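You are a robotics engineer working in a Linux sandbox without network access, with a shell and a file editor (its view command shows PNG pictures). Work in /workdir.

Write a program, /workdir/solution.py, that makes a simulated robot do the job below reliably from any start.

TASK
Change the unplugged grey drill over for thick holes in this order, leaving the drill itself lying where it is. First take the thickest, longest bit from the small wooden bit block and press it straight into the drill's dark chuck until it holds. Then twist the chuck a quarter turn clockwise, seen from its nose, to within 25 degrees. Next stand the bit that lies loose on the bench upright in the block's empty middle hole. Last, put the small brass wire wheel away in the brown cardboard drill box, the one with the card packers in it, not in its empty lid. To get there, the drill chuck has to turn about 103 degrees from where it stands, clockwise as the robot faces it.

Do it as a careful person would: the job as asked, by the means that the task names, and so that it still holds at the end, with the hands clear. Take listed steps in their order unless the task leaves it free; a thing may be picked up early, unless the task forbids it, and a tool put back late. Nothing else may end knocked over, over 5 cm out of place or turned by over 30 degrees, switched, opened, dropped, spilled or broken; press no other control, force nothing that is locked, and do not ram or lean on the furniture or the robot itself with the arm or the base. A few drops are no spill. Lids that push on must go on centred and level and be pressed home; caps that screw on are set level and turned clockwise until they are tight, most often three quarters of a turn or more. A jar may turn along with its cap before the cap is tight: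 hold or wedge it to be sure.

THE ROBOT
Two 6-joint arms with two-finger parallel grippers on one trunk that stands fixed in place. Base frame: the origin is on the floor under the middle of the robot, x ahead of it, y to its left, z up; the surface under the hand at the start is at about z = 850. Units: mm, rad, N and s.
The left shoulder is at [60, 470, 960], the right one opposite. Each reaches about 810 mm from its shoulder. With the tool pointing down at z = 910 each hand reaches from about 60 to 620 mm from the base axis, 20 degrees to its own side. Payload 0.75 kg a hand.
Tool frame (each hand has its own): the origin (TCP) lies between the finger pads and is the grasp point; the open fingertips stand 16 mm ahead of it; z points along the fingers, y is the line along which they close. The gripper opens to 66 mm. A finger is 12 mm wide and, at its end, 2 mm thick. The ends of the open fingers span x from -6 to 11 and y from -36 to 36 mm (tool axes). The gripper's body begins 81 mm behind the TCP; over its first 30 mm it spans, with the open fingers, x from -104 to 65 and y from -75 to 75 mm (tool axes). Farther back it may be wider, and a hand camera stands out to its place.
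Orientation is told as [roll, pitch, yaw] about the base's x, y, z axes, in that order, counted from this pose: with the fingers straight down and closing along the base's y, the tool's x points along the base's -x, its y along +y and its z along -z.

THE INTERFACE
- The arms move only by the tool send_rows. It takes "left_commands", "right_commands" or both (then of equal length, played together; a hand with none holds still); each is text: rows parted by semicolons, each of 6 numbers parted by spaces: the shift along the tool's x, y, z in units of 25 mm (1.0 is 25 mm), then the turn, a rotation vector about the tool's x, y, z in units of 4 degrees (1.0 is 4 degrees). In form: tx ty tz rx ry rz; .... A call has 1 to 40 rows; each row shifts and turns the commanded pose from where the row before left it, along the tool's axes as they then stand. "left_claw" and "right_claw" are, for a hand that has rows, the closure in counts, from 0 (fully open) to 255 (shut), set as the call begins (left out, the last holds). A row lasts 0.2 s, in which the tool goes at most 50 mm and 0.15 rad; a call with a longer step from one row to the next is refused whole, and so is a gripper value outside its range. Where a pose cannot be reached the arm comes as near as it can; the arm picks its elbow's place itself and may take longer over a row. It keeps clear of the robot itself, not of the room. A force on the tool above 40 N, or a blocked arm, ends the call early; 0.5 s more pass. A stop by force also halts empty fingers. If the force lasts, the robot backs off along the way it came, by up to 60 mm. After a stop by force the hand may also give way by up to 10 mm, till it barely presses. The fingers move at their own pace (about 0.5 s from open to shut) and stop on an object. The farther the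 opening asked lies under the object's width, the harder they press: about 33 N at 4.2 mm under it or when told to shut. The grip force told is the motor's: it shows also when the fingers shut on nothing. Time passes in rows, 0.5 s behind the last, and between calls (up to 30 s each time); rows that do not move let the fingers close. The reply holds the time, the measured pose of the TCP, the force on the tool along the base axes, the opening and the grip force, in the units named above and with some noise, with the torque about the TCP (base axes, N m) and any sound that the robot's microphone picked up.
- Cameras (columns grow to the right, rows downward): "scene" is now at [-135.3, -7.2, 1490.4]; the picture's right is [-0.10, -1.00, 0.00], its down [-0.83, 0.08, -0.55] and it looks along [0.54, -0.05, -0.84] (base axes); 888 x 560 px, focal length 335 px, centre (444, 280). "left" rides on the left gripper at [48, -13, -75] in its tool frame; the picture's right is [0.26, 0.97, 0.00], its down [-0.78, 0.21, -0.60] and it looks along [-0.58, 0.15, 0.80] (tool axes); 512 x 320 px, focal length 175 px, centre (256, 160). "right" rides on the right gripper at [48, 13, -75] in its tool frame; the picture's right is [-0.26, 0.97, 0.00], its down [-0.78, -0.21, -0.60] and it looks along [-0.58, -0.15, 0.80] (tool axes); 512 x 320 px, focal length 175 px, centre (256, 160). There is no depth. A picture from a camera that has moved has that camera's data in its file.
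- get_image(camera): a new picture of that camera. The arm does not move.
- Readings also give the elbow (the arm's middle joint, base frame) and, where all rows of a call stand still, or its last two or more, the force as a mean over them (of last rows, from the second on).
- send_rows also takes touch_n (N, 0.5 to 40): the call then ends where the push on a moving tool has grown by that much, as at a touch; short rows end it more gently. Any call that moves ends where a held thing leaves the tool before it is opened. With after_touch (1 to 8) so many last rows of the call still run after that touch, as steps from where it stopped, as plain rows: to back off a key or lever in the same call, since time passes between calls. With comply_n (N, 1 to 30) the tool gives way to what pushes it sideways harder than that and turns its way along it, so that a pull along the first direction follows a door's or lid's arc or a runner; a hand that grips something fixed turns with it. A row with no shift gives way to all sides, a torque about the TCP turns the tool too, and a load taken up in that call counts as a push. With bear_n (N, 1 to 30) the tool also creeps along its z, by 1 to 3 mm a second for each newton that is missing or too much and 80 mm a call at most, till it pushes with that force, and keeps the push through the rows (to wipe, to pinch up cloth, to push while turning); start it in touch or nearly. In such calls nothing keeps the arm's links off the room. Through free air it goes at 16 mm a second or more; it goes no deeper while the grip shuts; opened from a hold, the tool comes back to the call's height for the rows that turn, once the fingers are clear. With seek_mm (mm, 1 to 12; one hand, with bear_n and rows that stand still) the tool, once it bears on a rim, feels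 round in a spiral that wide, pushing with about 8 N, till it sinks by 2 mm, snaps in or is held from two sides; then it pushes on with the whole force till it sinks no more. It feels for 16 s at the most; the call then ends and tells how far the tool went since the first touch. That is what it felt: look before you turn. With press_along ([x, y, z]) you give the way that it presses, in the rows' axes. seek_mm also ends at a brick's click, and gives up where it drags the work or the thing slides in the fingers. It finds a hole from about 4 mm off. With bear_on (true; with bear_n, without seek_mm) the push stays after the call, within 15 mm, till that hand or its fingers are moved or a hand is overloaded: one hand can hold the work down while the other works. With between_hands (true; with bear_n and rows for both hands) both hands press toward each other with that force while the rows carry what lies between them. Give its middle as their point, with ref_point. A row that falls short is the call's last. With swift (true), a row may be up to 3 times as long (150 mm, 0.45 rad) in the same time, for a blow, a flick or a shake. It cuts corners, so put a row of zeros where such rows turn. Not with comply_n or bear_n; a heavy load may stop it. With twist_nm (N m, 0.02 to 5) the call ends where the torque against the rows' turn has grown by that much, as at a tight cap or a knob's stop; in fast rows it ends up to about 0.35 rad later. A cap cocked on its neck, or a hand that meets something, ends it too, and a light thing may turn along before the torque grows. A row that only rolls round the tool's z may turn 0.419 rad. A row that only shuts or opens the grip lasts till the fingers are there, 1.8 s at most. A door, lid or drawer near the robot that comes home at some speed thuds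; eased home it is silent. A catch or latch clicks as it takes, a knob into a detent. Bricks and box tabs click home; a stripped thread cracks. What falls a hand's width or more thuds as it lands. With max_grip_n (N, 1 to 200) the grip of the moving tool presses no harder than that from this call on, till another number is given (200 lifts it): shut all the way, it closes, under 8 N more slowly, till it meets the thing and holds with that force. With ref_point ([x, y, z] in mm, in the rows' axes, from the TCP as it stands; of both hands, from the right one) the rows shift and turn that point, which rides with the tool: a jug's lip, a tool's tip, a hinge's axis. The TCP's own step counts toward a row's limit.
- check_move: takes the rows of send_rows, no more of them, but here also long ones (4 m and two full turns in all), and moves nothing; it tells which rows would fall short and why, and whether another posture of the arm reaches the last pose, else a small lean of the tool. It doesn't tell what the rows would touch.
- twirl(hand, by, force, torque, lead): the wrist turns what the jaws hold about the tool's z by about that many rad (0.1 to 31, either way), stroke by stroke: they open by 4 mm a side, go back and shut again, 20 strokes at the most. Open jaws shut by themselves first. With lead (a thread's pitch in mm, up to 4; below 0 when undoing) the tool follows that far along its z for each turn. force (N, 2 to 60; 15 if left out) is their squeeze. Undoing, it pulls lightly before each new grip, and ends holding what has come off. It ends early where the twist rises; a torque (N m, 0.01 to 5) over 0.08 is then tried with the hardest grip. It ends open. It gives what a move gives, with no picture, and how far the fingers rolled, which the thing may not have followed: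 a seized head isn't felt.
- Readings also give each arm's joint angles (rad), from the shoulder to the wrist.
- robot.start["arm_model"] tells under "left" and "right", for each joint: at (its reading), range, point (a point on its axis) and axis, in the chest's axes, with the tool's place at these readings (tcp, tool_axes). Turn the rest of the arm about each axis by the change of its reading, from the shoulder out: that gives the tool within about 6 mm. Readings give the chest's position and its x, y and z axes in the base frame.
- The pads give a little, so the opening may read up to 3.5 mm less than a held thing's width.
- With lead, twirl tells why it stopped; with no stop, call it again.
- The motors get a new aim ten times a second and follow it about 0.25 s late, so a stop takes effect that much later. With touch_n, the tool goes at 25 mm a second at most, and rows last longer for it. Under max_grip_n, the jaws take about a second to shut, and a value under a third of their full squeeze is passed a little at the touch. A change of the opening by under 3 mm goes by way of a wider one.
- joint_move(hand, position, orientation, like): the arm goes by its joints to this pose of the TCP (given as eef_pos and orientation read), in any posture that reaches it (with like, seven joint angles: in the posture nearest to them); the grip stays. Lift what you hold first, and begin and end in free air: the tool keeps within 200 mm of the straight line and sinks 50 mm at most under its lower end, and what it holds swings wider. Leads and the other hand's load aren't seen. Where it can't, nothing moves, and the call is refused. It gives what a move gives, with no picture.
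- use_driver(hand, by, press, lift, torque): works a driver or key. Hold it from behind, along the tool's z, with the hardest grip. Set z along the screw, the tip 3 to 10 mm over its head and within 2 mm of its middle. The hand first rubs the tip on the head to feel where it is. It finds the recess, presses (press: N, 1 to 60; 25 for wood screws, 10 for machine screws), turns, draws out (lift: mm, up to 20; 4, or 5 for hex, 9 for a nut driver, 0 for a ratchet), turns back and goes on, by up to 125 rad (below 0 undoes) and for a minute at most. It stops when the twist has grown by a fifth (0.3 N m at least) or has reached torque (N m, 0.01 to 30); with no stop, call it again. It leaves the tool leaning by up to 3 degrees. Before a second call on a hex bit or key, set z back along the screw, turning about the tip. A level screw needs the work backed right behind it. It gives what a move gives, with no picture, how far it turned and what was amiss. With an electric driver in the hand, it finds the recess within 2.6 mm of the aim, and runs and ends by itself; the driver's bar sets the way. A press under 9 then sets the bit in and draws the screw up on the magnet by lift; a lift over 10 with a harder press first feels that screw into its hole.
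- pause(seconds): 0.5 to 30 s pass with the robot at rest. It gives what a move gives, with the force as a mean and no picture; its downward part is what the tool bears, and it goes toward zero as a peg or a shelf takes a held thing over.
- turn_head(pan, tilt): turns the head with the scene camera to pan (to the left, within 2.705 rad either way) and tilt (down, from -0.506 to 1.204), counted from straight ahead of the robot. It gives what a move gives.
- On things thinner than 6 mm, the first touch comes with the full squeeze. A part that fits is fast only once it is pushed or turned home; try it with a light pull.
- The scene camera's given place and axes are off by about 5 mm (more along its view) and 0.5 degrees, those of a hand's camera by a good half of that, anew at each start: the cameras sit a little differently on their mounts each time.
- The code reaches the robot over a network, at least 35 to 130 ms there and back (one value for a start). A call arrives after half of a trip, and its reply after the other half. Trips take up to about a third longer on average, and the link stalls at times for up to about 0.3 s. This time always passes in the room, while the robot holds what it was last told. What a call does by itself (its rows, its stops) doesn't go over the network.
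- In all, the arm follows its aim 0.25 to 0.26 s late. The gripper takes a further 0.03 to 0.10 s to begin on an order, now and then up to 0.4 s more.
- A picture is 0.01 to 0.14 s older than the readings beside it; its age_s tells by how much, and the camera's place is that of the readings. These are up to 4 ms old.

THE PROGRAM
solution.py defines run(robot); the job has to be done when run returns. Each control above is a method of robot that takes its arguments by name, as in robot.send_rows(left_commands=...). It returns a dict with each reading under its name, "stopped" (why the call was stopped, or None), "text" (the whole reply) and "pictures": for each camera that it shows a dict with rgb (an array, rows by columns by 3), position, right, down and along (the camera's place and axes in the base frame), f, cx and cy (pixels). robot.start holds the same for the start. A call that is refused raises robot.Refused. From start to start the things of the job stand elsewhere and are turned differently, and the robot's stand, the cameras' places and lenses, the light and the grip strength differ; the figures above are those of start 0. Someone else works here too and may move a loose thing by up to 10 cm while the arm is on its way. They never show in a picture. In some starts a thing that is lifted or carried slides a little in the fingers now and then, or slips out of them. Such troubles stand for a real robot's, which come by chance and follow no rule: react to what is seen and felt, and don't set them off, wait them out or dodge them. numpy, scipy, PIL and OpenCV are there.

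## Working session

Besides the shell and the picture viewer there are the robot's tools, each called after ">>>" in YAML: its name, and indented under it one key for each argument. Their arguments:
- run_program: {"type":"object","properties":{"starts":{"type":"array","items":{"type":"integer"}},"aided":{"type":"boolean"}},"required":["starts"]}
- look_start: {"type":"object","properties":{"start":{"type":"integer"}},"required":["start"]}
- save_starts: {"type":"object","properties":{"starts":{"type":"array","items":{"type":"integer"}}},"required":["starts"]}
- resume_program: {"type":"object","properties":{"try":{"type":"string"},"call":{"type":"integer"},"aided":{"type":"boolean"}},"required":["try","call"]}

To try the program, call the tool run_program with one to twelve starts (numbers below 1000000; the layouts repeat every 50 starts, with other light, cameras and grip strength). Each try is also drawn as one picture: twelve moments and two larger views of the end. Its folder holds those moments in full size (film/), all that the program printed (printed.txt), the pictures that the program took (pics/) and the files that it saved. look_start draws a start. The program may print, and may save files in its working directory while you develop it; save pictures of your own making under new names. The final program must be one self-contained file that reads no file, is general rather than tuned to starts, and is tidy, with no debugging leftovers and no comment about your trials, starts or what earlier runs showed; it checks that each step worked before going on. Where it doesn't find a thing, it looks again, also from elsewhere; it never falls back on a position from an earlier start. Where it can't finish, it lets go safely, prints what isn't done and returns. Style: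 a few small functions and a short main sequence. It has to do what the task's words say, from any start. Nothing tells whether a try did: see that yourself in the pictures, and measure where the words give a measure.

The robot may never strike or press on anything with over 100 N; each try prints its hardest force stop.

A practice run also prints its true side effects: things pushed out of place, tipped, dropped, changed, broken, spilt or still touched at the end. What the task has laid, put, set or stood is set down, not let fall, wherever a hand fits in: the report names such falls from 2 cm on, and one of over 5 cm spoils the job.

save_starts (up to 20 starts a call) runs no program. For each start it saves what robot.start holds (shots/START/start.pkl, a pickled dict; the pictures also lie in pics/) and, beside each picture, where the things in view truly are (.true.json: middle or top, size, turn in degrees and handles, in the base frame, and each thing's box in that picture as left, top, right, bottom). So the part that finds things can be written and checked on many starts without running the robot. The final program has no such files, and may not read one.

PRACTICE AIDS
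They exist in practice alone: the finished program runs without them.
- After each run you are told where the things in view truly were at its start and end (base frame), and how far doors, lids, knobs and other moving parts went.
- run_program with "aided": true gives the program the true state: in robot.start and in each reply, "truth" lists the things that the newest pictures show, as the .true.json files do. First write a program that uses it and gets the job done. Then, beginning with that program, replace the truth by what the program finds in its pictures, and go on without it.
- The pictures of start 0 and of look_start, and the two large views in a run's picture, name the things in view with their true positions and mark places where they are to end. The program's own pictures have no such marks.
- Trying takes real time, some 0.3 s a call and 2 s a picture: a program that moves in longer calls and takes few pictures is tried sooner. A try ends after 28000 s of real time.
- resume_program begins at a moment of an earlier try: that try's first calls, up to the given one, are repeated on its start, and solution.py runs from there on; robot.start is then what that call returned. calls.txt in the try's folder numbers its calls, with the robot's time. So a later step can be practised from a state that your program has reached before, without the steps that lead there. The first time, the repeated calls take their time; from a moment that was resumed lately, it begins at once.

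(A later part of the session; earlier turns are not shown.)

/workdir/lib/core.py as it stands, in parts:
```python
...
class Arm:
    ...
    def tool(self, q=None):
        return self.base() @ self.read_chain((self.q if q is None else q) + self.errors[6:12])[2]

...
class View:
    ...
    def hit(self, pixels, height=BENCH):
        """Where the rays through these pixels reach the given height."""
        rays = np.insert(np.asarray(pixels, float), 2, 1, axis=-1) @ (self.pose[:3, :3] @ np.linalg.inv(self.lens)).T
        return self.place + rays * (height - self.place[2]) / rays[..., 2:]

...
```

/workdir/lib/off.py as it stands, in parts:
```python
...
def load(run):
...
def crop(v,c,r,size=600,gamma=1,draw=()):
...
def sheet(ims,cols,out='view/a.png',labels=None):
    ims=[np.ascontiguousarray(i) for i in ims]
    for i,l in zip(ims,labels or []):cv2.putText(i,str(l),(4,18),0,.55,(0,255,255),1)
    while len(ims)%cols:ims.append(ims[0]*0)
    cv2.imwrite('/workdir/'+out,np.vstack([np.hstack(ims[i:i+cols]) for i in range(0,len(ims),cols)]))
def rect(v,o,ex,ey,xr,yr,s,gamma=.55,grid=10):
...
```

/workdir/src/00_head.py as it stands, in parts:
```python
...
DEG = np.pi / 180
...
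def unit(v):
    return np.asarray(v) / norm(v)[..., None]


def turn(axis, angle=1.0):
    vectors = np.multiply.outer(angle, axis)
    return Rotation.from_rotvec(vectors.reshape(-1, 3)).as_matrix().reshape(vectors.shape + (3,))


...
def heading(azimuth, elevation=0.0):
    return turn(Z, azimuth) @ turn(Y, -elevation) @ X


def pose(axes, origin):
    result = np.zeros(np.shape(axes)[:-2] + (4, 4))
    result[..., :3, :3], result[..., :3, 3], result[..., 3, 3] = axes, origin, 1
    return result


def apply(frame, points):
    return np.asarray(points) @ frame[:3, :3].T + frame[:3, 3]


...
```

```bash
cd /workdir; tail -n 100 runs/019_start0/out.txt | cut -c1-200 | uniq
```

```text
  settle  12 [0.5 0.  0.2] t 77.2
('drill bit block', [472.0, -371.0, 865.0], -51.0, 0, None)
  settle  11 [-0.1 -0.   0.2] t 102.3
[ -2.   -0.8 -15.7] (array([332.1, -56.3, 869.5]), array([ 0.9, -0.3,  0.1])) [ 0.9 -0.4  0.1]
   [refused joint_move: it found no way there; nothing moved]
  settle  11 [-0.   0.1  0.2] t 122.5
[-2.9 -0.3 -5.9]
   [refused joint_move: it found no way there; nothing moved]
  settle -2 1 [ 0.   0.  -0.1] t 123.5
      [-3.2 -0.1 -3.7] [0. 0. 0.] 12.8 [1.4, 10.3, -5.6] [ -3.1 -39.5   0.   -4.2  -2.3  -2.1]
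   [refused joint_move: it found no way there; nothing moved]
  settle 0 3 [ 0.6 -1.2  0.7] t 126.2
      [-3.2 -1.4 -3.1] [0. 0. 0.] 12.8 [1.6, 11.7, -6.9] [ -4.5 -40.5 -10.2  -3.7   2.4  -5.3]
   [refused joint_move: it found no way there; nothing moved]
  settle 2 3 [ 0.5 -0.1  0.9] t 128.8
      [-3.5 -1.2 -0.6] [0. 0. 0.] 12.8 [0.1, 0.8, -3.8] [ -2.9 -26.4  -4.3  -7.    5.8  -0.5]
   [refused joint_move: it found no way there; nothing moved]
  settle 4 1 [0.  0.  0.1] t 129.7
      [-2.9 -1.3  2.6] [0. 0. 0.] 12.8 [0.3, 4.0, -6.5] [ -3.3 -39.9  -8.2  -4.7  -0.3   1.8]
   [refused joint_move: it found no way there; nothing moved]
  settle 6 3 [0.2 0.5 0.3] t 132.3
      [-2.8 -1.   1.6] [ 2. -1.  0.] 12.8 [1.0, 6.9, -5.2] [ -3.9 -40.6  -4.   -1.8  -2.9  -6.1]
   [refused joint_move: it found no way there; nothing moved]
  settle 9 3 [ 2.4 -1.2  0.9] t 135.0
      [-2.9 -1.3  2.6] [ 2. -1.  0.] 12.8 [0.4, 15.7, -5.4] [ -8.2 -41.1  -1.4  -6.5  -0.8  -5.7]
   [refused joint_move: it found no way there; nothing moved]
  settle 12 3 [ 5.  -2.7  1.3] t 137.6
      [-3.8 -1.3  2.6] [ 2. -1.  0.] 12.7 [-0.8, 15.7, -4.4] [-14.4 -37.9  -3.   -6.3  -1.3  -9. ]
   [refused joint_move: it found no way there; nothing moved]
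  settle 15 3 [ 7.1 -4.1  1.9] t 140.3
      [-3.7 -0.   2. ] [3. 0. 0.] 12.7 [-3.5, 8.5, -5.9] [-18.9 -38.4  -4.9  -8.1   1.    1.1]
   [refused joint_move: it found no way there; nothing moved]
  settle 18 3 [ 8.9 -5.8  2.8] t 142.8
      [-3.7 -1.   1.6] [4. 0. 0.] 12.7 [-4.4, 16.2, -8.1] [-23.4 -41.4  -6.   -6.2   6.5   0.3]
  settle 21 3 [11.7 -7.1  3.2] t 145.2
      [-3.7 -1.   1.6] [4. 0. 0.] 12.6 [-6.8, 13.5, -7.8] [-29.6 -39.1  -4.2 -10.5   3.4  -1.7]
  settle 24 3 [13.6 -8.9  3.6] t 147.6
      [-3.8 -2.3  2.2] [4. 0. 0.] 9.7 [-8.3, 16.3, -5.9] [-33.5 -41.1   0.7 -14.5   4.2  -4.1]
  settle 27 3 [ 16.2 -10.1   3.9] t 150.0
      [-4.7 -2.3  2.2] [4. 0. 0.] 9.4 [-9.5, 17.3, -4.1] [-39.4 -37.7  -1.2 -14.9   4.   -5.4]
   [refused joint_move: it found no way there; nothing moved]
  settle 30 3 [ 15.  -11.    2.7] t 152.6
      [-3.7 -1.   1.9] [9. 1. 1.] 20.3 [-7.5, 17.6, -4.7] [-38.9 -39.7   0.6  -6.7   2.7   0. ]
pull [-3.  -0.3 -5.3] [9. 1. 1.]
free [-19.7   4.9  -4.8] (array([350.8, -65.1, 854. ]), array([ 0.9, -0.3, -0. ])) ('drill chuck', [382.0, -73.0, 877.0], None, None, 20.4)
  settle  4 [-0.   0.1  0.9] t 173.7
w 32.7 ('drill chuck', [381.0, -77.0, 877.0], None, None, 20.8)
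('drill chuck', [381.0, -77.0, 877.0], None, None, -25.0) ('electric drill', [492.0, -86.0, 891.0], -23.0, 8, None)
('drill chuck', [381.0, -76.0, 877.0], None, None, -25.1) [-19.7   1.7  -4.9]
  settle  4 [-0.2  0.3  0.7] t 189.8
w 32.4 ('drill chuck', [381.0, -77.0, 877.0], None, None, -25.1)
('drill chuck', [382.0, -77.0, 877.0], None, None, -69.9) ('electric drill', [492.0, -87.0, 891.0], -24.0, 9, None)
('drill chuck', [382.0, -76.0, 877.0], None, None, -70.5) [-19.7   1.7  -4.9]
  settle  12 [-1.1 -0.4 -1.2] t 223.7
w 4.7
('medium drill bit', [315.0, -283.0, 892.0], -90.0, 90, None) [ 315.6 -281.7  891.1]
  settle  3 [-0.1 -0.1  0.1] t 256.7
('medium drill bit', [466.0, -374.0, 927.0], -148.0, 1, None) [ 472.2 -370.9  931.9] [ 472. -371.  880.]
  settle  6 [-0.1 -0.  -0. ] t 261.6
('medium drill bit', [472.0, -371.0, 929.0], -148.0, 1, None)
  settle  2 [ 0.3 -0.1 -0.1] t 263.4
('medium drill bit', [472.0, -371.0, 925.0], -148.0, 0, None) ('drill bit block', [472.0, -371.0, 865.0], -51.0, 0, None)
('medium drill bit', [471.0, -370.0, 908.0], -148.0, 1, None) ('drill bit block', [472.0, -370.0, 865.0], -51.0, 0, None)
('medium drill bit', [472.0, -370.0, 905.0], -148.0, 0, None) ('drill bit block', [472.0, -370.0, 865.0], -51.0, 0, None)
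  settle  0 [0.2 0.1 0.3] t 282.3
w 47.2
('wire wheel', [390.0, 197.0, 991.0], 69.0, 4, None)
('wire wheel', [598.0, 211.0, 892.0], 109.0, 50, None)
  settle  3 [ 1.  -0.4  3. ] t 293.9
('wire wheel', [598.0, 211.0, 879.0], 109.0, 50, None)
  settle  3 [ 0.1 -0.3  1.7] t 296.4
('wire wheel', [600.0, 211.0, 876.0], 109.0, 50, None)
  settle  3 [-0.3  0.6 -0.2] t 298.9
('wire wheel', [600.0, 210.0, 874.0], 109.0, 50, None)
  settle  3 [0.3 0.7 0.2] t 301.4
('wire wheel', [599.0, 210.0, 870.0], 109.0, 51, None)
('wire wheel', [605.0, 199.0, 868.0], 102.0, 60, None)
```

```bash
cd /workdir && for s in 9 14; do cut -c1-170 runs/019_start$s/out.txt | grep -v "no way there"; done; python3 - <<'E'
import sys;sys.path.insert(0,'lib')
from off import *
rig,D=load(f'019_start0')
I=[i for i,v in enumerate(rig.views) if v.tag]
sheet([cv2.resize(rig.views[i].rgb[...,::-1],None,fx=.7,fy=.7,interpolation=cv2.INTER_AREA) for i in I],5,f'view/a.png',[f'{i} {rig.views[i].tag[0]} {rig.views[i].arm.name}' for i in I])
E
```

```text
  settle  3 [0.2 0.1 0.4] t 67.5
('drill bit block', [440.0, -401.0, 865.0], -5.0, 0, None)
  settle  4 [ 0.1 -0.2  0. ] t 87.4
[ -6.9   0.2 -20.5] (array([337. , -68.9, 876.1]), array([ 1., -0., -0.])) [ 1. -0. -0.]
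  settle  12 [0.2 0.1 0.1] t 108.0
[ 1.   1.1 -3.5]
  settle -2 3 [0.1 1.2 1.5] t 110.9
      [ 0.   2.9 -0.5] [0. 0. 0.] 1.1 [0.7, 2.2, -6.5] [  1.7 -37.1 -10.2  -8.4  -2.1   1.6]
  settle 0 3 [ 0.9 -0.7  0.2] t 113.5
      [1.  1.  0.5] [0. 0. 0.] 1.1 [-1.9, -3.0, -1.9] [ -4.6 -21.7 -10.1  -6.3   2.3   5.8]
  settle 2 3 [ 0.5 -0.1  0.6] t 116.0
      [0.  1.  2.5] [0. 0. 1.] 1.1 [-1.1, -2.4, -1.6] [ -3.1 -17.6  -4.6  -7.5   3.5  10.6]
  settle 4 3 [ 2.7 -0.8  1.1] t 118.6
      [-1.   1.   2.5] [0. 0. 1.] -0.1 [-6.1, -7.8, -2.5] [ -8.8 -20.9 -10.8  -8.1  -2.    1.1]
  settle 6 3 [ 2.4 -2.   0.7] t 121.2
      [ 0.  -0.9  4.5] [0. 0. 1.] -0.1 [-2.0, 2.6, -2.3] [ -8.1 -22.9  -5.3  -5.5   1.9  16.2]
  settle 9 3 [ 4.1 -2.   0.4] t 123.7
      [ 0.  -1.   5.5] [0. 0. 1.] -0.1 [-8.5, -11.2, 1.6] [-11.4  -5.6 -12.9  -6.4   0.6   7. ]
  settle 12 3 [ 5.6 -2.5  0.3] t 126.2
      [0.  0.  7.5] [0. 1. 1.] -0.1 [-11.4, -14.4, 3.3] [-15.   -4.3 -14.3  -7.3  -2.    4.7]
  settle 15 3 [ 6.6 -3.8  0.5] t 128.8
      [0.  0.  9.5] [0. 2. 1.] -0.1 [-10.0, -10.0, 0.4] [-18.3  -9.9 -10.9  -8.8  -3.3  13.8]
  settle 18 3 [ 8.2 -4.6  0.3] t 131.3
      [ 0.  -0.  10.5] [0. 3. 1.] -0.1 [-12.1, -12.2, 0.9] [-21.7  -7.  -13.5  -6.9  -2.6  12. ]
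  settle 21 3 [ 9.7 -5.6  0.3] t 133.8
      [ 0.  -1.  12.5] [0. 3. 1.] -0.1 [-14.2, -11.1, 4.1] [-24.4  -5.1 -14.1  -7.4  -0.4   7.4]
  settle 24 3 [10.2 -7.4  0.3] t 136.4
      [ 0.  -1.  14.5] [0. 5. 1.] -0.1 [-12.7, -8.2, -0.9] [-26.2 -14.2  -9.8  -4.6   2.6  16.7]
  settle 27 3 [12.4 -8.1  0.3] t 138.9
      [ 0.   0.  15.5] [0. 6. 1.] -0.2 [-14.4, -7.6, 2.1] [-31.3  -8.9 -13.8  -3.7   1.   13.3]
   [call 107 heard: snap]
  settle 30 3 [14.9 -8.9  0.7] t 141.4
      [ 0.  -1.  14.5] [1. 5. 1.] -1.1 [-18.4, -12.9, 1.5] [-37.1  -7.6 -15.9  -4.8  -0.7   5.2]
  settle 33 3 [17.2 -9.4  0.6] t 144.0
      [ 0.  -1.  14.5] [2. 6. 1.] -1.5 [-20.8, -14.9, 3.1] [-42.3  -3.3 -19.4  -4.4  -2.   -2.5]
  settle 36 3 [ 18.6 -10.4   0.7] t 146.5
      [ 0.  -0.1 15.5] [3. 7. 1.] -1.9 [-23.2, -13.6, 3.7] [-45.3  -3.6 -19.5  -5.1  -1.9  -0.2]
pull [ 0.  -0.1 15.5] [0. 6. 1.]
free [ 0.  -0.1 14.5] (array([372. , -63.9, 884. ]), array([ 1., -0., -0.])) ('drill chuck', [388.0, -64.0, 884.0], None, None, -2.2)
  settle  4 [0.1 1.  0.5] t 168.2
w 32.3 ('drill chuck', [388.0, -67.0, 884.0], None, None, -2.5)
('drill chuck', [388.0, -65.0, 884.0], None, None, -38.4) ('electric drill', [495.0, -33.0, 877.0], -1.0, 11, None)
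('drill chuck', [388.0, -65.0, 884.0], None, None, -38.4) [ 0.  -0.1 15.5]
   [refused send_rows: row 1 steps farther than a row can; nothing moved]
Traceback (most recent call last):
  File "solution.py", line 381, in run
    try: main(rec,rig,rig.left,rig.right)
  File "solution.py", line 430, in main
    T=tw(5);R.move(shifted(T,-45*T[:3,2]));lk(R,'twist');R.move(T,8);S(R,T,n=4);print('w',R.grip(0),tr(rec,'drill chuck'))
  File "solution.py", line 214, in move
    return self.follow(self.joints(straight(self.tool(), goal, step)), **options)
  File "solution.py", line 204, in follow
    return self.send([*aims, aims[-1]], **options)
  File "solution.py", line 170, in send
    reply = self.note(self.robot.send_rows(**{self.name + "_commands": ";".join(rows)}, **options))
  File "/workdir/lib/rec.py", line 13, in f
    try: r=getattr(s._r,n)(**k)
Refused: row 1 steps farther than a row can; nothing moved

  settle  1 [-0.   0.4  0.1] t 68.8
('drill bit block', [489.0, -348.0, 865.0], -11.0, 0, None)
  settle  5 [-0.1  0.3  0.4] t 88.9
[ 5.2  2.  -8.5] (array([348.9, -21.8, 888.2]), array([ 1., -0., -0.])) [ 1. -0. -0.]
  settle  14 [0.2 0.  0.2] t 111.1
[-4.8  2.  -5.5]
  settle -2 3 [0.  0.7 1.1] t 113.9
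      [-5.8  3.  -3.5] [0. 0. 0.] 1.1 [1.8, 3.9, -7.4] [  2.7 -38.3 -12.3   1.1   0.8   0.4]
  settle 0 3 [ 1.  -0.5  0.7] t 116.4
      [-4.8  2.  -2.5] [0. 0. 0.] 1.1 [-0.6, -2.6, -7.6] [ -1.7 -38.6  -7.3  -7.6  -3.    2.9]
  settle 2 1 [-0.4  0.4 -0.1] t 117.3
      [-3.8  1.9  1.5] [0. 0. 0.] 1.1 [-3.2, -9.4, 1.5] [ -1.1  -4.9 -11.1  -7.2   0.2   3.1]
  settle 4 3 [0.7 0.9 2.3] t 119.8
      [-6.9  2.9  2.5] [0. 0. 1.] 1.1 [3.9, 14.9, -6.1] [ -3.6 -40.4  -1.7   0.1   5.1  -0.6]
  settle 6 3 [ 2.5 -0.3  1.6] t 122.4
      [-5.9  1.9  2.5] [0. 0. 1.] 1.1 [-4.0, -2.8, -6.1] [ -7.2 -35.2 -11.1  -8.6  -0.8  -3.1]
  settle 9 3 [ 5.3 -1.7  0.9] t 124.9
      [-5.8  0.9  2.4] [0. 0. 1.] -6.3 [-6.9, -7.6, 3.4] [-13.6  -6.6 -12.5  -7.1  -0.2 -11.3]
  settle 12 3 [ 8.1 -2.9  2.4] t 127.4
      [-6.  -0.2  2.4] [0. 0. 1.] -7.1 [-7.0, -6.9, -3.7] [-18.4 -26.8 -10.6 -15.6  -0.6   5.5]
  settle 15 3 [ 8.  -2.9  1.3] t 129.9
      [-5.9 -0.2  2.4] [3. 0. 1.] -9.7 [-10.4, -12.3, 0.0] [-18.8 -14.  -15.1  -6.5  -0.  -10.6]
  settle 18 3 [ 6.9 -3.6  1. ] t 132.4
      [-4.9 -0.2  2.4] [7. 0. 1.] -10.6 [-7.4, -6.4, -1.4] [-16.9 -19.9  -8.5  -7.8   1.   -3.4]
pull [-7.9  0.9 -3.6] [7. 0. 1.]
free [-30.  -55.7  -5.1] (array([360. ,  35.8, 854. ]), array([ 1.,  0., -0.])) ('drill chuck', [395.0, -20.0, 884.0], None, None, -10.6)
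  settle  4 [0.  0.2 1.4] t 154.5
w 32.3 ('drill chuck', [395.0, -21.0, 883.0], None, None, -10.6)
('drill chuck', [395.0, -21.0, 883.0], None, None, -48.3) ('electric drill', [501.0, 14.0, 877.0], 0.0, 11, None)
('drill chuck', [395.0, -21.0, 883.0], None, None, -48.3) [-29.  -56.7  -5.1]
   [refused send_rows: row 1 steps farther than a row can; nothing moved]
Traceback (most recent call last):
  File "solution.py", line 381, in run
    try: main(rec,rig,rig.left,rig.right)
  File "solution.py", line 430, in main
    T=tw(5);R.move(shifted(T,-45*T[:3,2]));lk(R,'twist');R.move(T,8);S(R,T,n=4);print('w',R.grip(0),tr(rec,'drill chuck'))
  File "solution.py", line 214, in move
    return self.follow(self.joints(straight(self.tool(), goal, step)), **options)
  File "solution.py", line 204, in follow
    return self.send([*aims, aims[-1]], **options)
  File "solution.py", line 170, in send
    reply = self.note(self.robot.send_rows(**{self.name + "_commands": ";".join(rows)}, **options))
  File "/workdir/lib/rec.py", line 13, in f
    try: r=getattr(s._r,n)(**k)
Refused: row 1 steps farther than a row can; nothing moved
```

View /workdir/view/a.png

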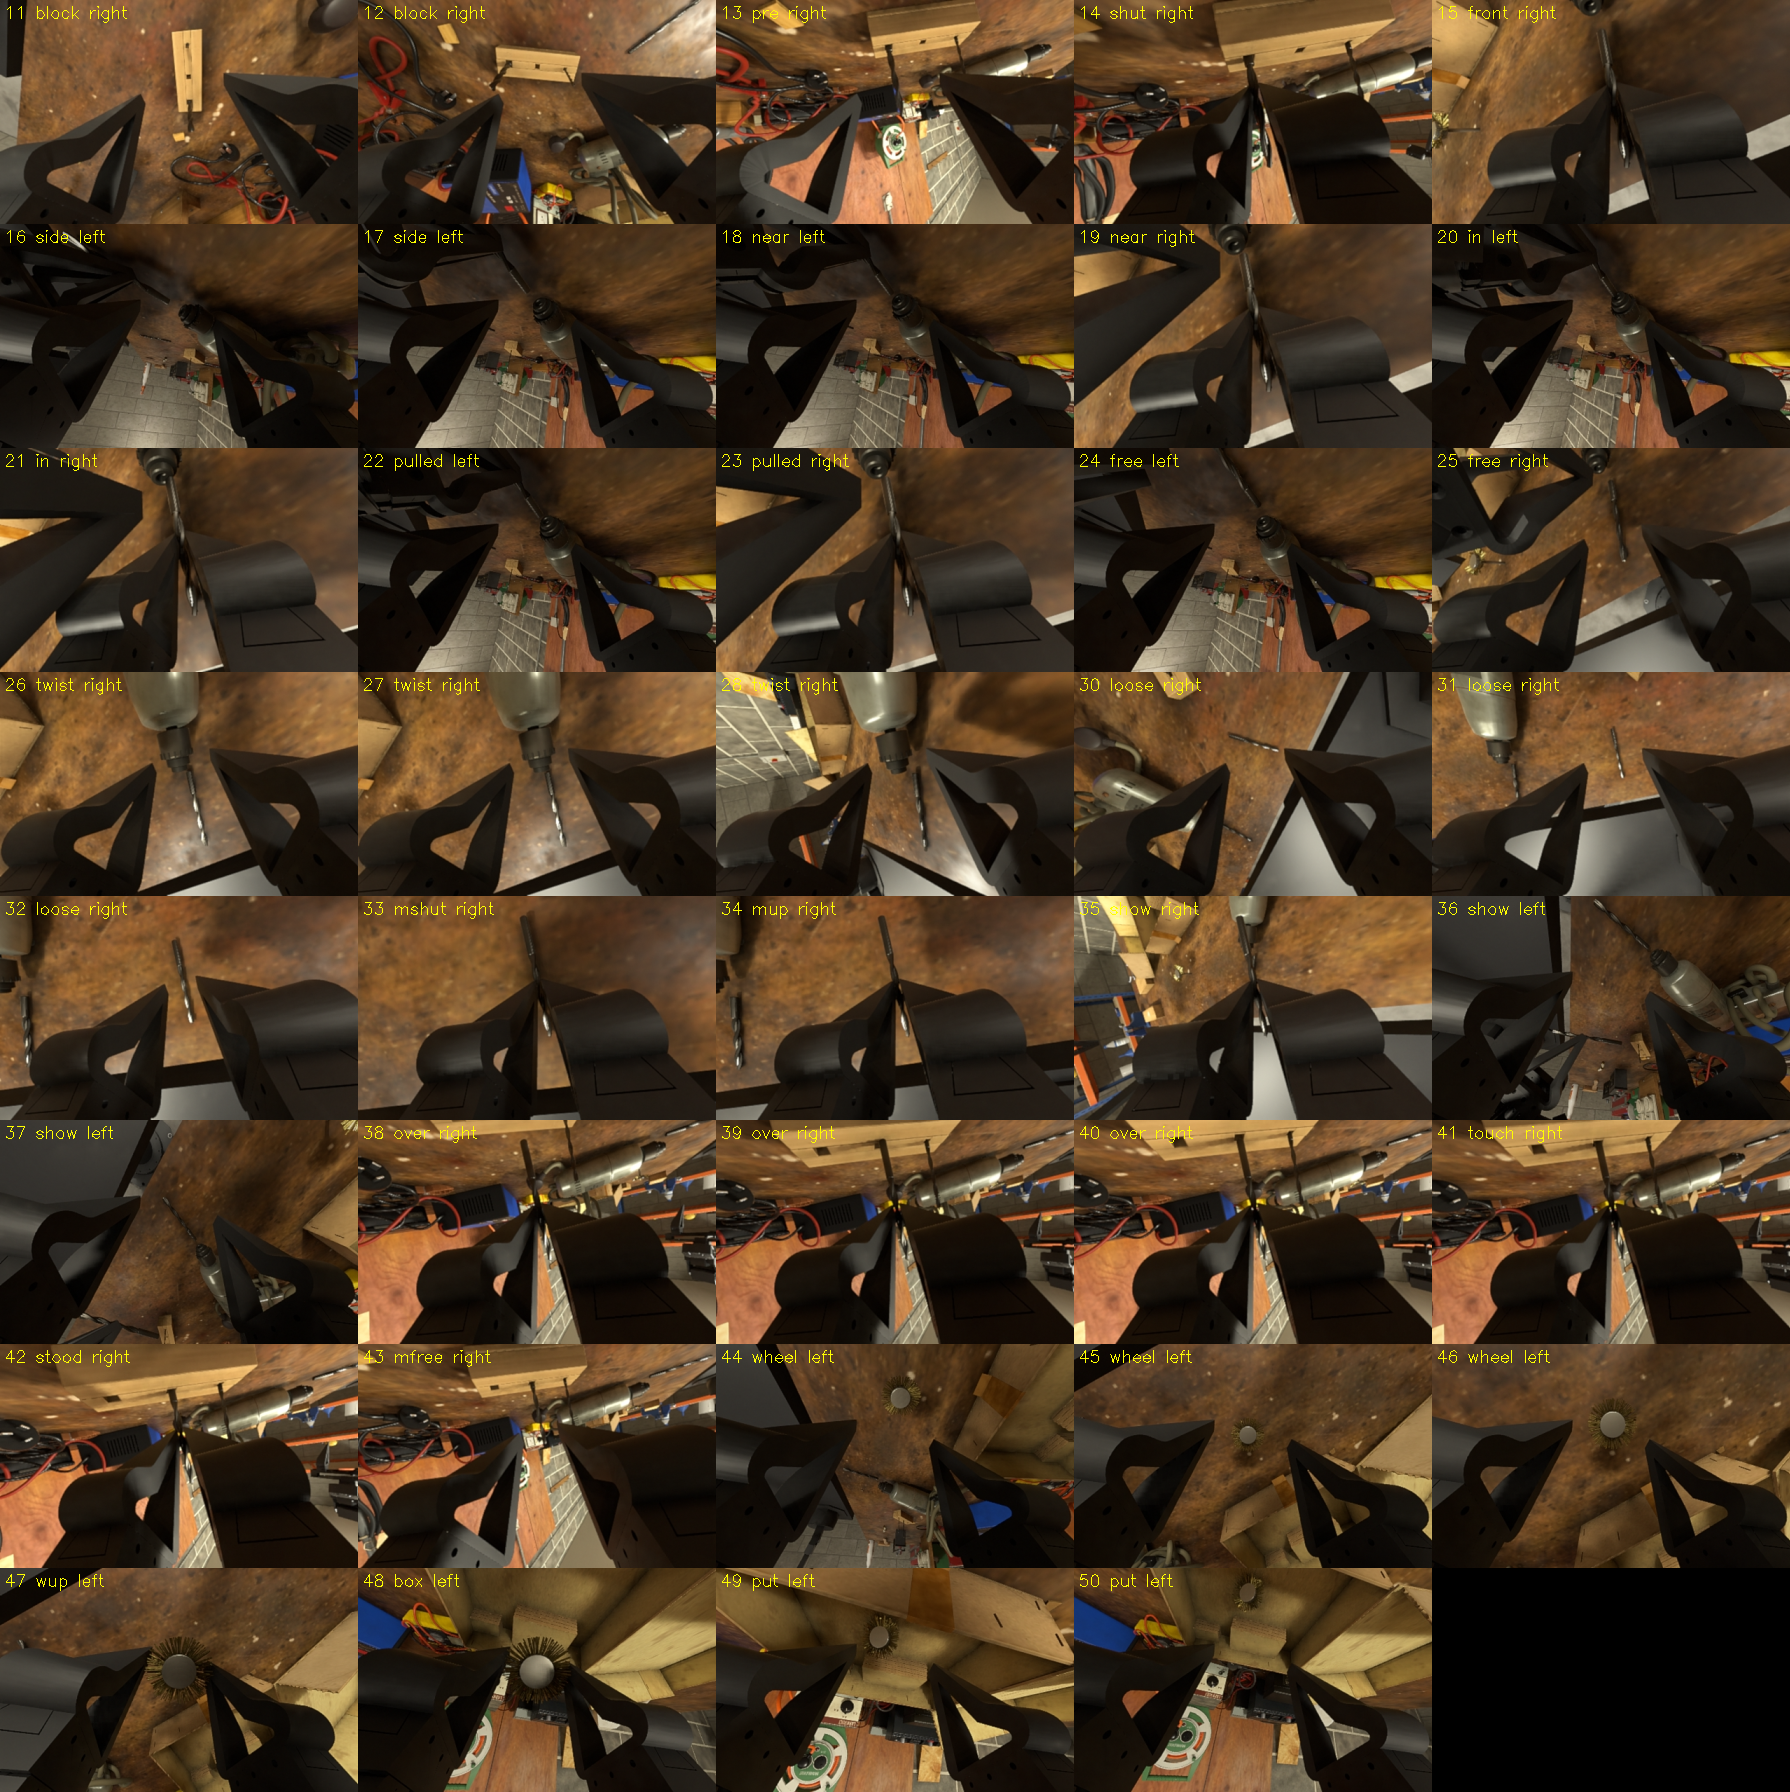

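```bash
cd /workdir
python3 - <<'E'
import sys;sys.path.insert(0,'lib')
from off import *
ims=[];lab=[]
for s,I in ((0,(11,12,13,14,33,34,38,41)),(9,(11,12,13,14)),(14,(11,12,13,14))):
  rig,D=load(f'019_start{s}')
  print(s,rig.errors[:6],rig.right.errors*np.repeat([1,57.3,57.3,57.3,1,57.3],3))
  for i,v in enumerate(rig.views):
    if v.matches: g=(v.hit(v.matches[0])-rig.reference.hit(v.matches[1]))[:,:2];print((i,len(g),*np.median(g,0).round(1).tolist()),end=' ')
  print()
  for i in I:
    v=rig.views[i];t=v.tag[1];b=t['drill bit block'];B=pose(turn(Z,b['yaw']*DEG),b['centre'])
    pts=apply(B,[[x,y,15] for x in(-60,60) for y in(-20,20)]+[[x,0,15] for x in(-42,0,42)])
    w=v.hands[1][1]/2;f=apply(v.arm.tool(v.q),[[x,y,15.5] for x in(-2.5,8) for y in(-w,w)])
    ims.append(crop(v,[260,90],100,400,.6,[(pts,(0,255,0)),(f,(0,0,255))]));lab.append((s,i))
sheet(ims,4,labels=lab)
E
```

```text
0 [ 0.05  0.37  0.25  0.83  0.05 -0.67] [-1.92  1.23 -2.07 -0.13  0.13  0.26  0.58 -0.05 -0.38 -1.53 -1.92 -0.35 -2.07  1.3   2.5   0.04 -0.23 -0.15]
(1, 139, -0.1, -0.1) (2, 95, -0.0, -0.0) (3, 133, -0.1, -0.1) (4, 124, 0.0, 0.1) (5, 108, 0.1, 0.1) (6, 115, -0.2, -0.2) (7, 140, 0.0, -0.0) (8, 144, -0.0, 0.0) (9, 79, 0.0, 0.0) (10, 122, 0.0, -0.2) (11, 103, 0.3, 0.2) (12, 112, -0.1, 0.0) (13, 52, -0.3, 0.0) (15, 137, 0.0, -0.3) (17, 31, 0.4, 0.1) (30, 149, -0.0, 0.1) (31, 125, 0.1, 0.1) (32, 141, -0.0, 0.2) (36, 120, -0.0, 0.0) (37, 94, 0.0, -0.1) (38, 55, -0.0, 0.2) (44, 81, 0.3, -0.0) (45, 119, -0.1, 0.1) 
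9 [-0.26 -0.24  0.44 -0.48 -0.01 -0.16] [ 0.3   1.58 -1.66  0.19  0.39 -0.12 -0.26 -0.25 -0.44  1.25 -1.15  0.46 -2.17 -1.92 -0.73  0.13  0.    0.03]
(1, 107, 0.1, 0.0) (2, 68, -0.1, 0.0) (3, 80, 0.2, 0.1) (4, 146, -0.1, -0.0) (5, 98, -0.0, 0.0) (6, 123, 0.1, -0.1) (7, 86, 0.1, -0.3) (8, 111, -0.0, -0.2) (9, 77, 0.0, 0.2) (10, 122, -0.1, -0.0) (11, 115, 0.0, 0.2) (12, 102, -0.0, -0.0) (13, 21, -0.0, 0.2) (15, 89, -0.1, 0.0) 
14 [ 0.81  0.47  0.94 -0.23 -0.14 -0.02] [-0.9   2.57 -0.58  0.06  0.13  0.01  0.03 -0.27  0.32 -0.46  0.93  3.25  0.16 -0.94 -1.26 -0.17  0.01  0.04]
(1, 113, 0.1, 0.1) (2, 80, -0.1, -0.1) (3, 137, 0.1, 0.1) (4, 82, -0.0, -0.1) (5, 146, -0.0, -0.1) (6, 123, -0.1, -0.1) (7, 144, 0.0, -0.0) (8, 106, -0.1, -0.2) (9, 77, 0.1, 0.2) (10, 116, -0.0, 0.0) (11, 136, 0.1, 0.1) (12, 65, 0.2, 0.1) (13, 27, 0.0, -0.1) (15, 115, -0.0, -0.0) 
```

View /workdir/view/a.png

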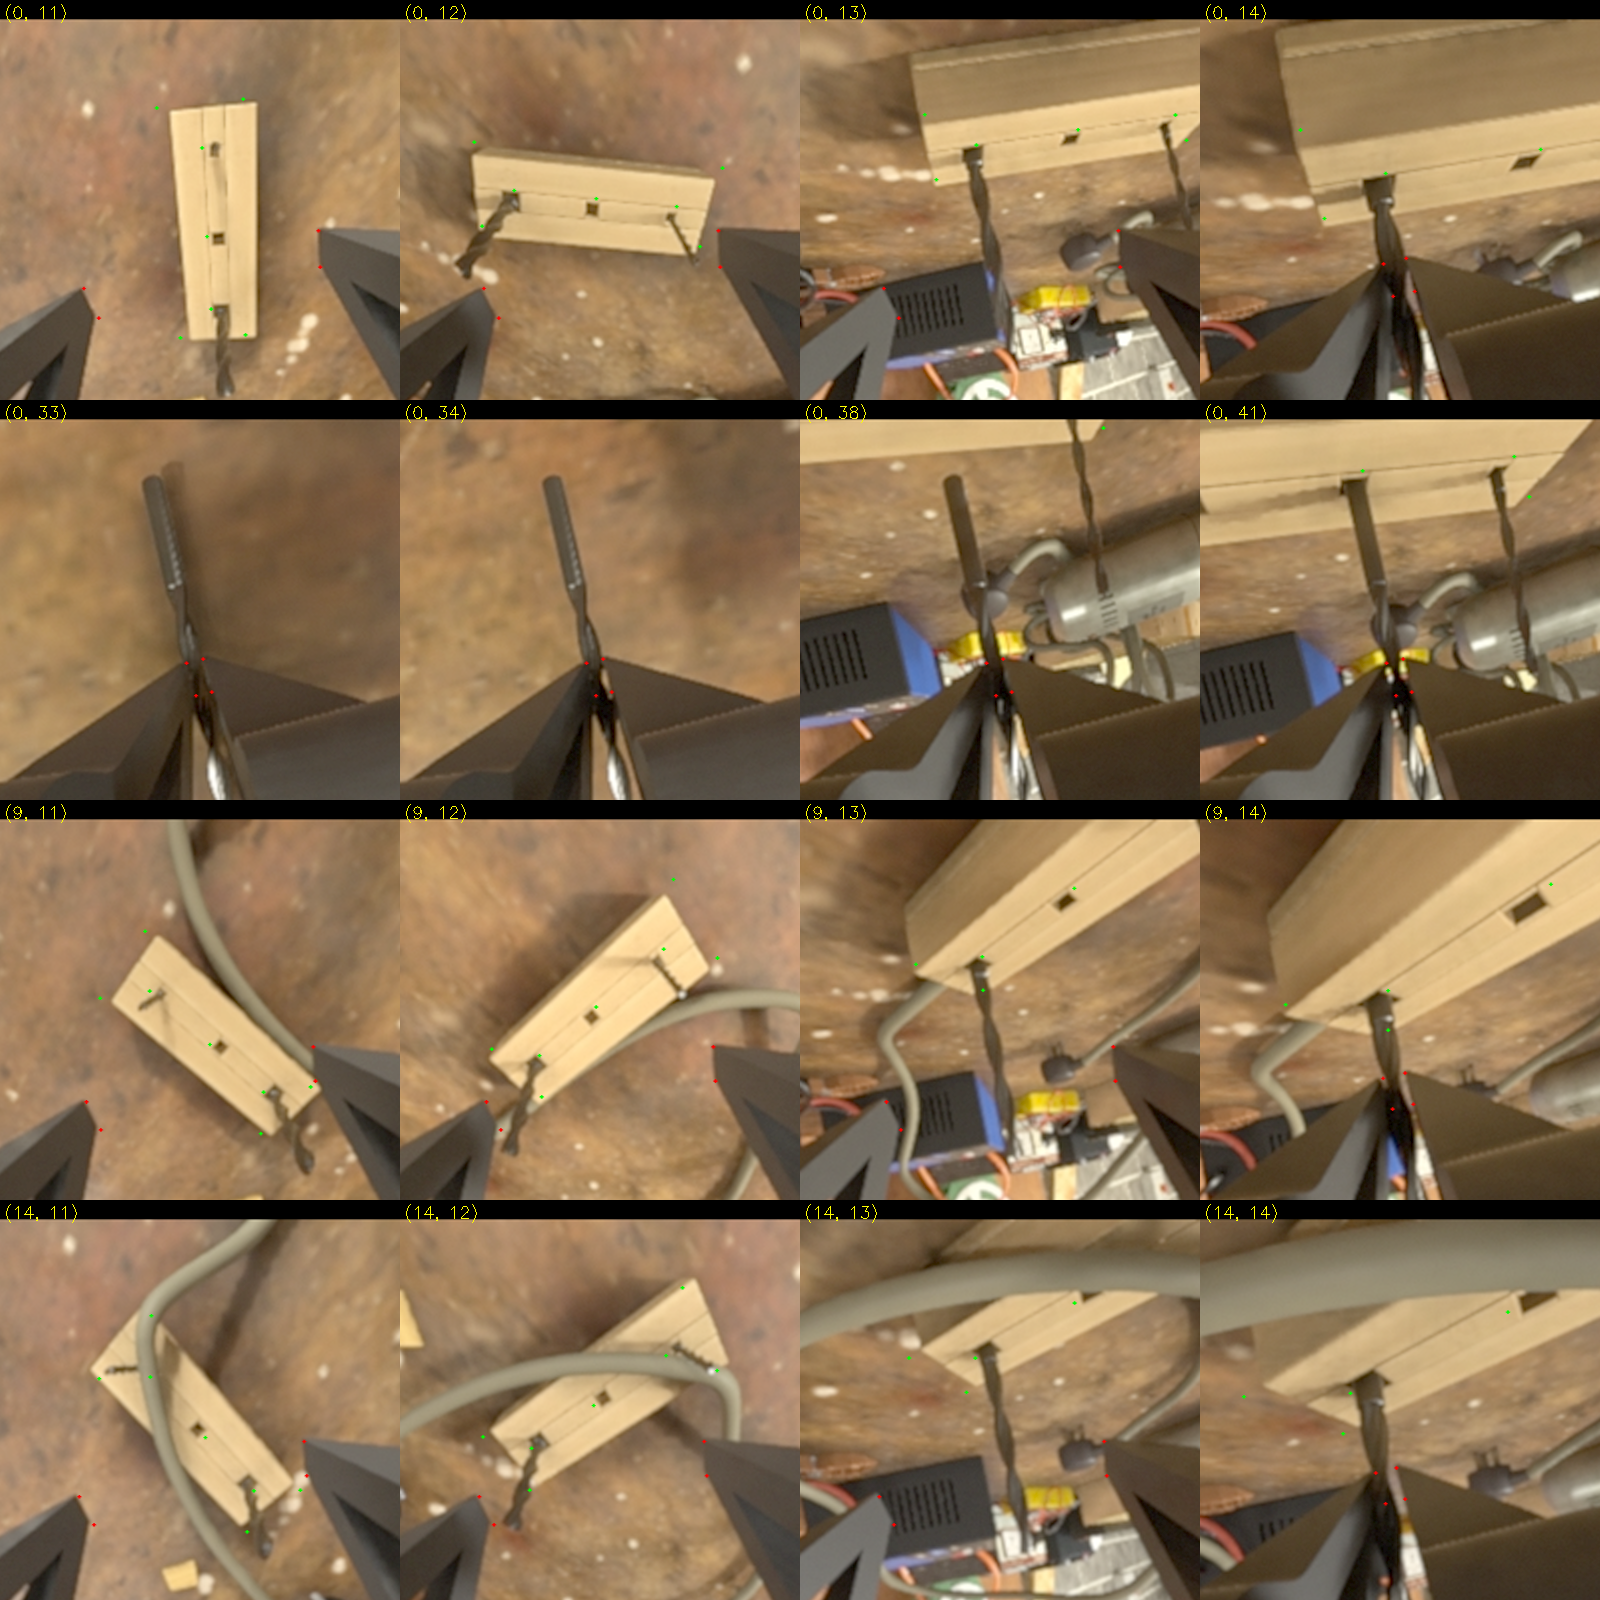

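```bash
cd /workdir && python3 - <<'E'
import sys;sys.path.insert(0,'lib')
from off import *
ims=[]
for run,I in (('019_start0',(16,44)),('019_start9',(16,19)),('012_start18',(3,11)),('012_start45',(2,))):
  rig,D=load(run)
  for i in I:
    v=rig.views[i];r,g,b=np.float32(v.rgb).transpose(2,0,1)
    bl=lambda a,s:cv2.GaussianBlur(a,(0,0),s)
    w=r-1.15*b;w2=r-1.08*g
    F=[w/(bl(np.abs(w),12)+5)*.5,w2/(bl(np.abs(w2),12)+3)*.5+.1,(g-(r+b)/2)/(r+15)*4+.5]
    ims+=[crop(v,[256,256],256,512,.6)[:320]]+[np.repeat(np.uint8(np.clip(f,0,1)*255)[...,None],3,2) for f in F]
sheet([i[:240,40:470] for i in ims],4)
E
```

```text
(no output)
```

View /workdir/view/a.png

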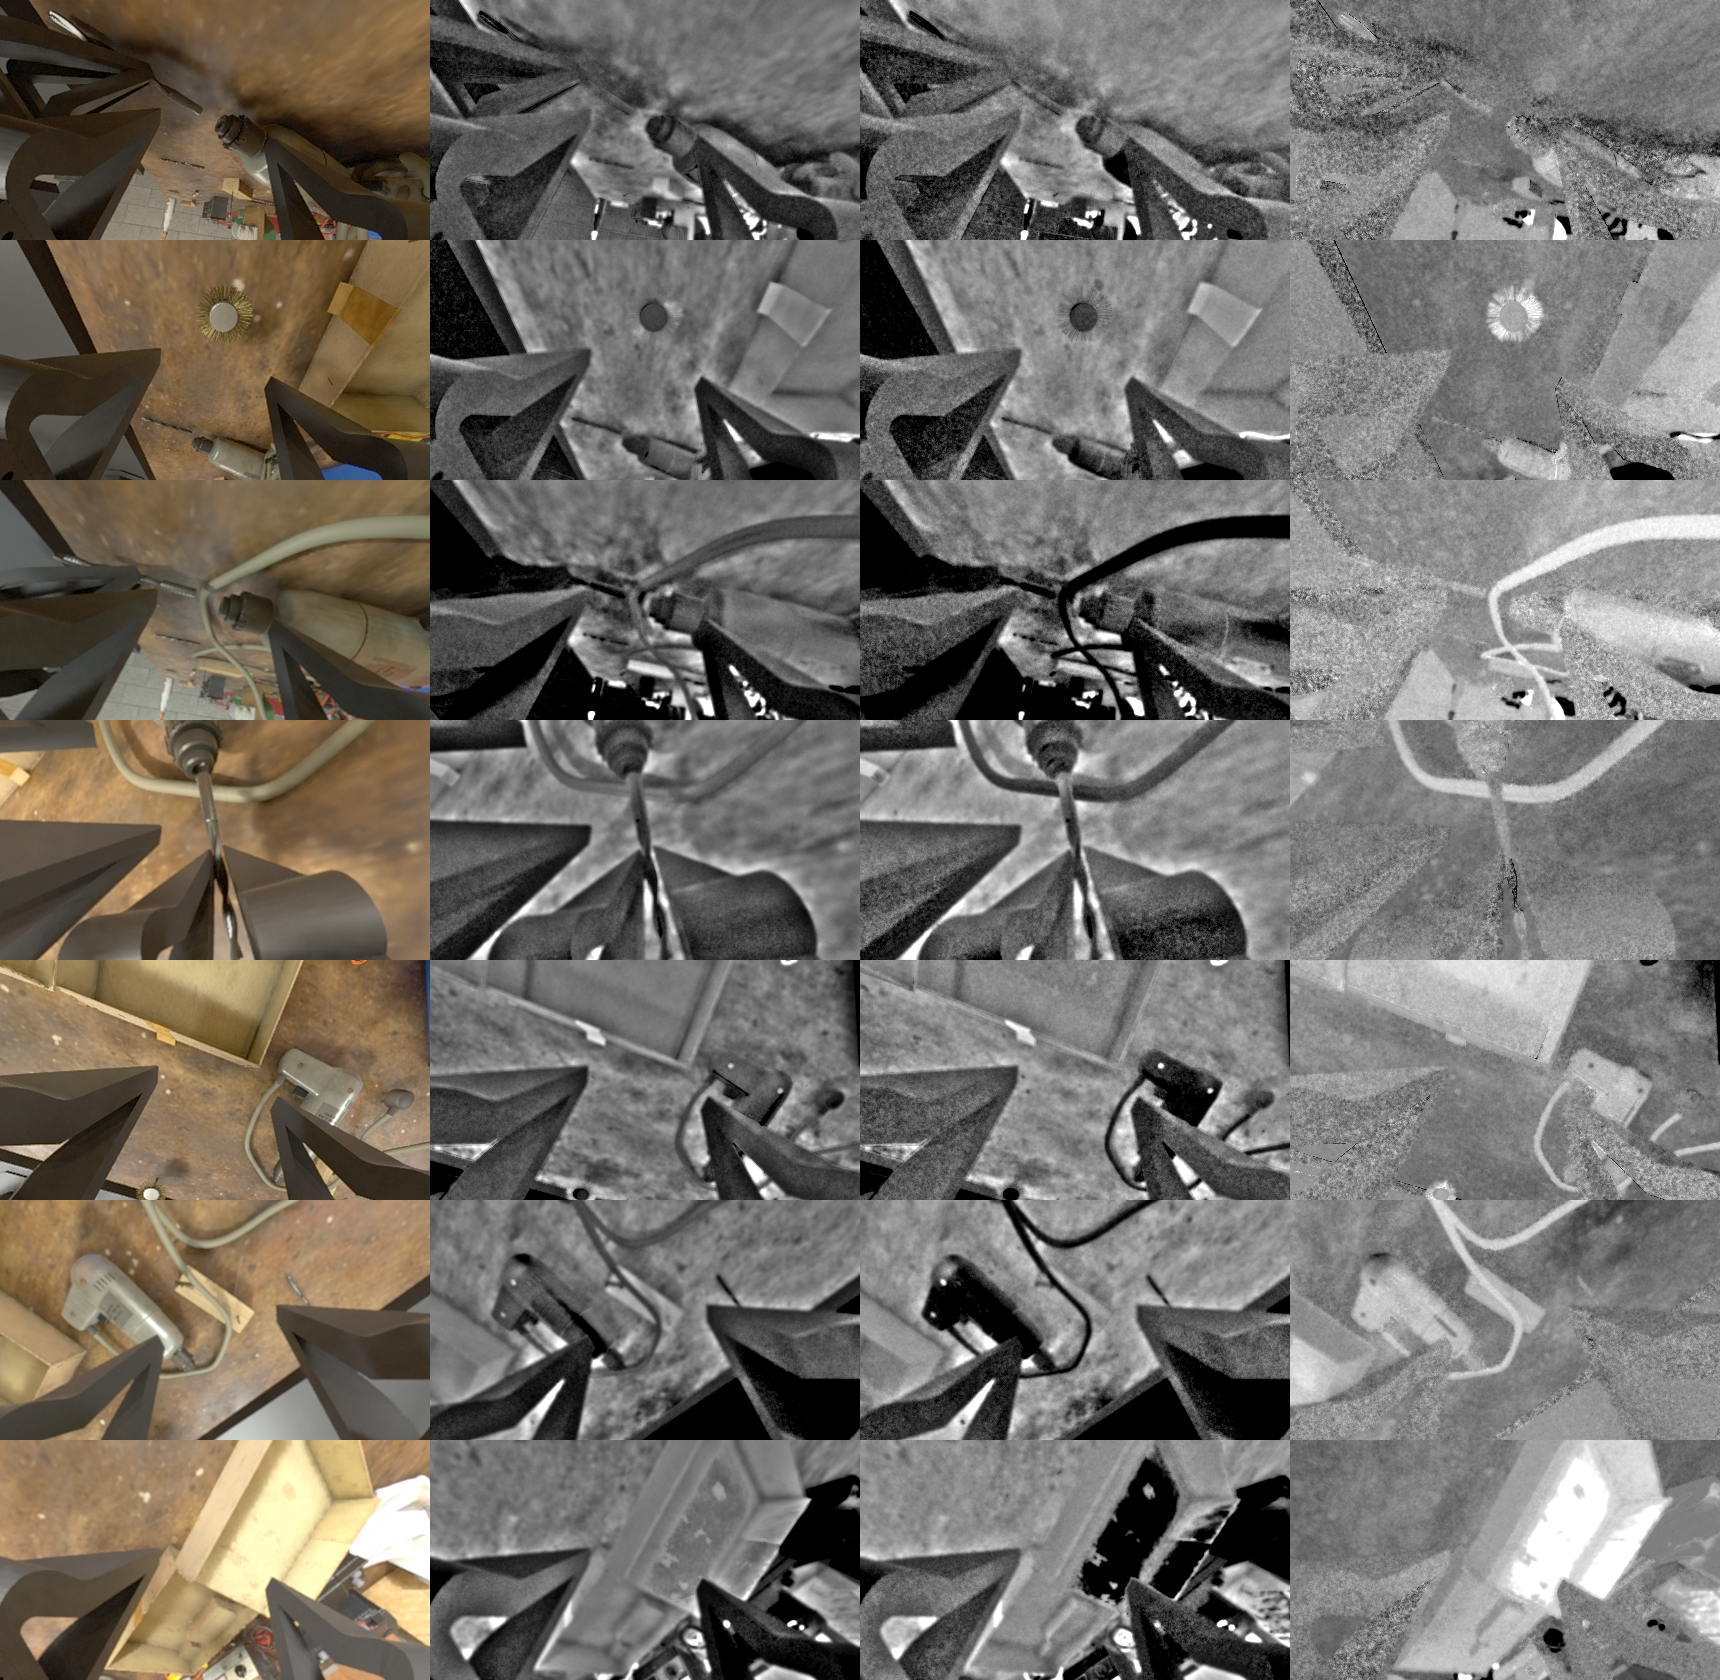

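```bash
cd /workdir && python3 - <<'E'
import sys;sys.path.insert(0,'lib')
from off import *
rig,D=load('019_start0')
g=np.array([5.,3,0]) # gauge guess
ims=[]
for i,n in ((32,'medium drill bit'),(26,'thick drill bit'),(25,'thick drill bit')):
    v=rig.views[i];t=v.tag[1][n];d=heading((t['yaw']-90)*DEG);d*=np.sign(d[0])
    ims.append(rect(v,np.array(t['centre'])+g*.3,-d,np.cross(d,Z),(-70,70),(-10,10),10,.5))
rig9,D=load('019_start9');v=rig9.views[-1];print(v.tag[0]);t=v.tag[1]['thick drill bit']
ims.append(rect(v,np.array(t['centre']),-X,-Y,(-70,70),(-10,10),10,.5))
t=v.tag[1]['drill chuck nose'];ims.append(rect(v,np.array(t['centre']),X,Y,(-20,120),(-20,36),10,.5))
r2,D=load('009_start2');v=r2.views[21];c=np.array([249,142,850.]);e=unit(np.cross(c-v.place,Z));print(v.place-c)
ims.append(np.hstack([rect(v,c,e,-Z,(-35,35),(-58,4),10,.5),rect(rig.views[46],[391,198,899],X,Y,(-35,35),(-31,31),10,.5)]))
cv2.imwrite('view/a.png',np.vstack(ims))
E
```

```text
twist
[-14.73 114.66  89.31]
```

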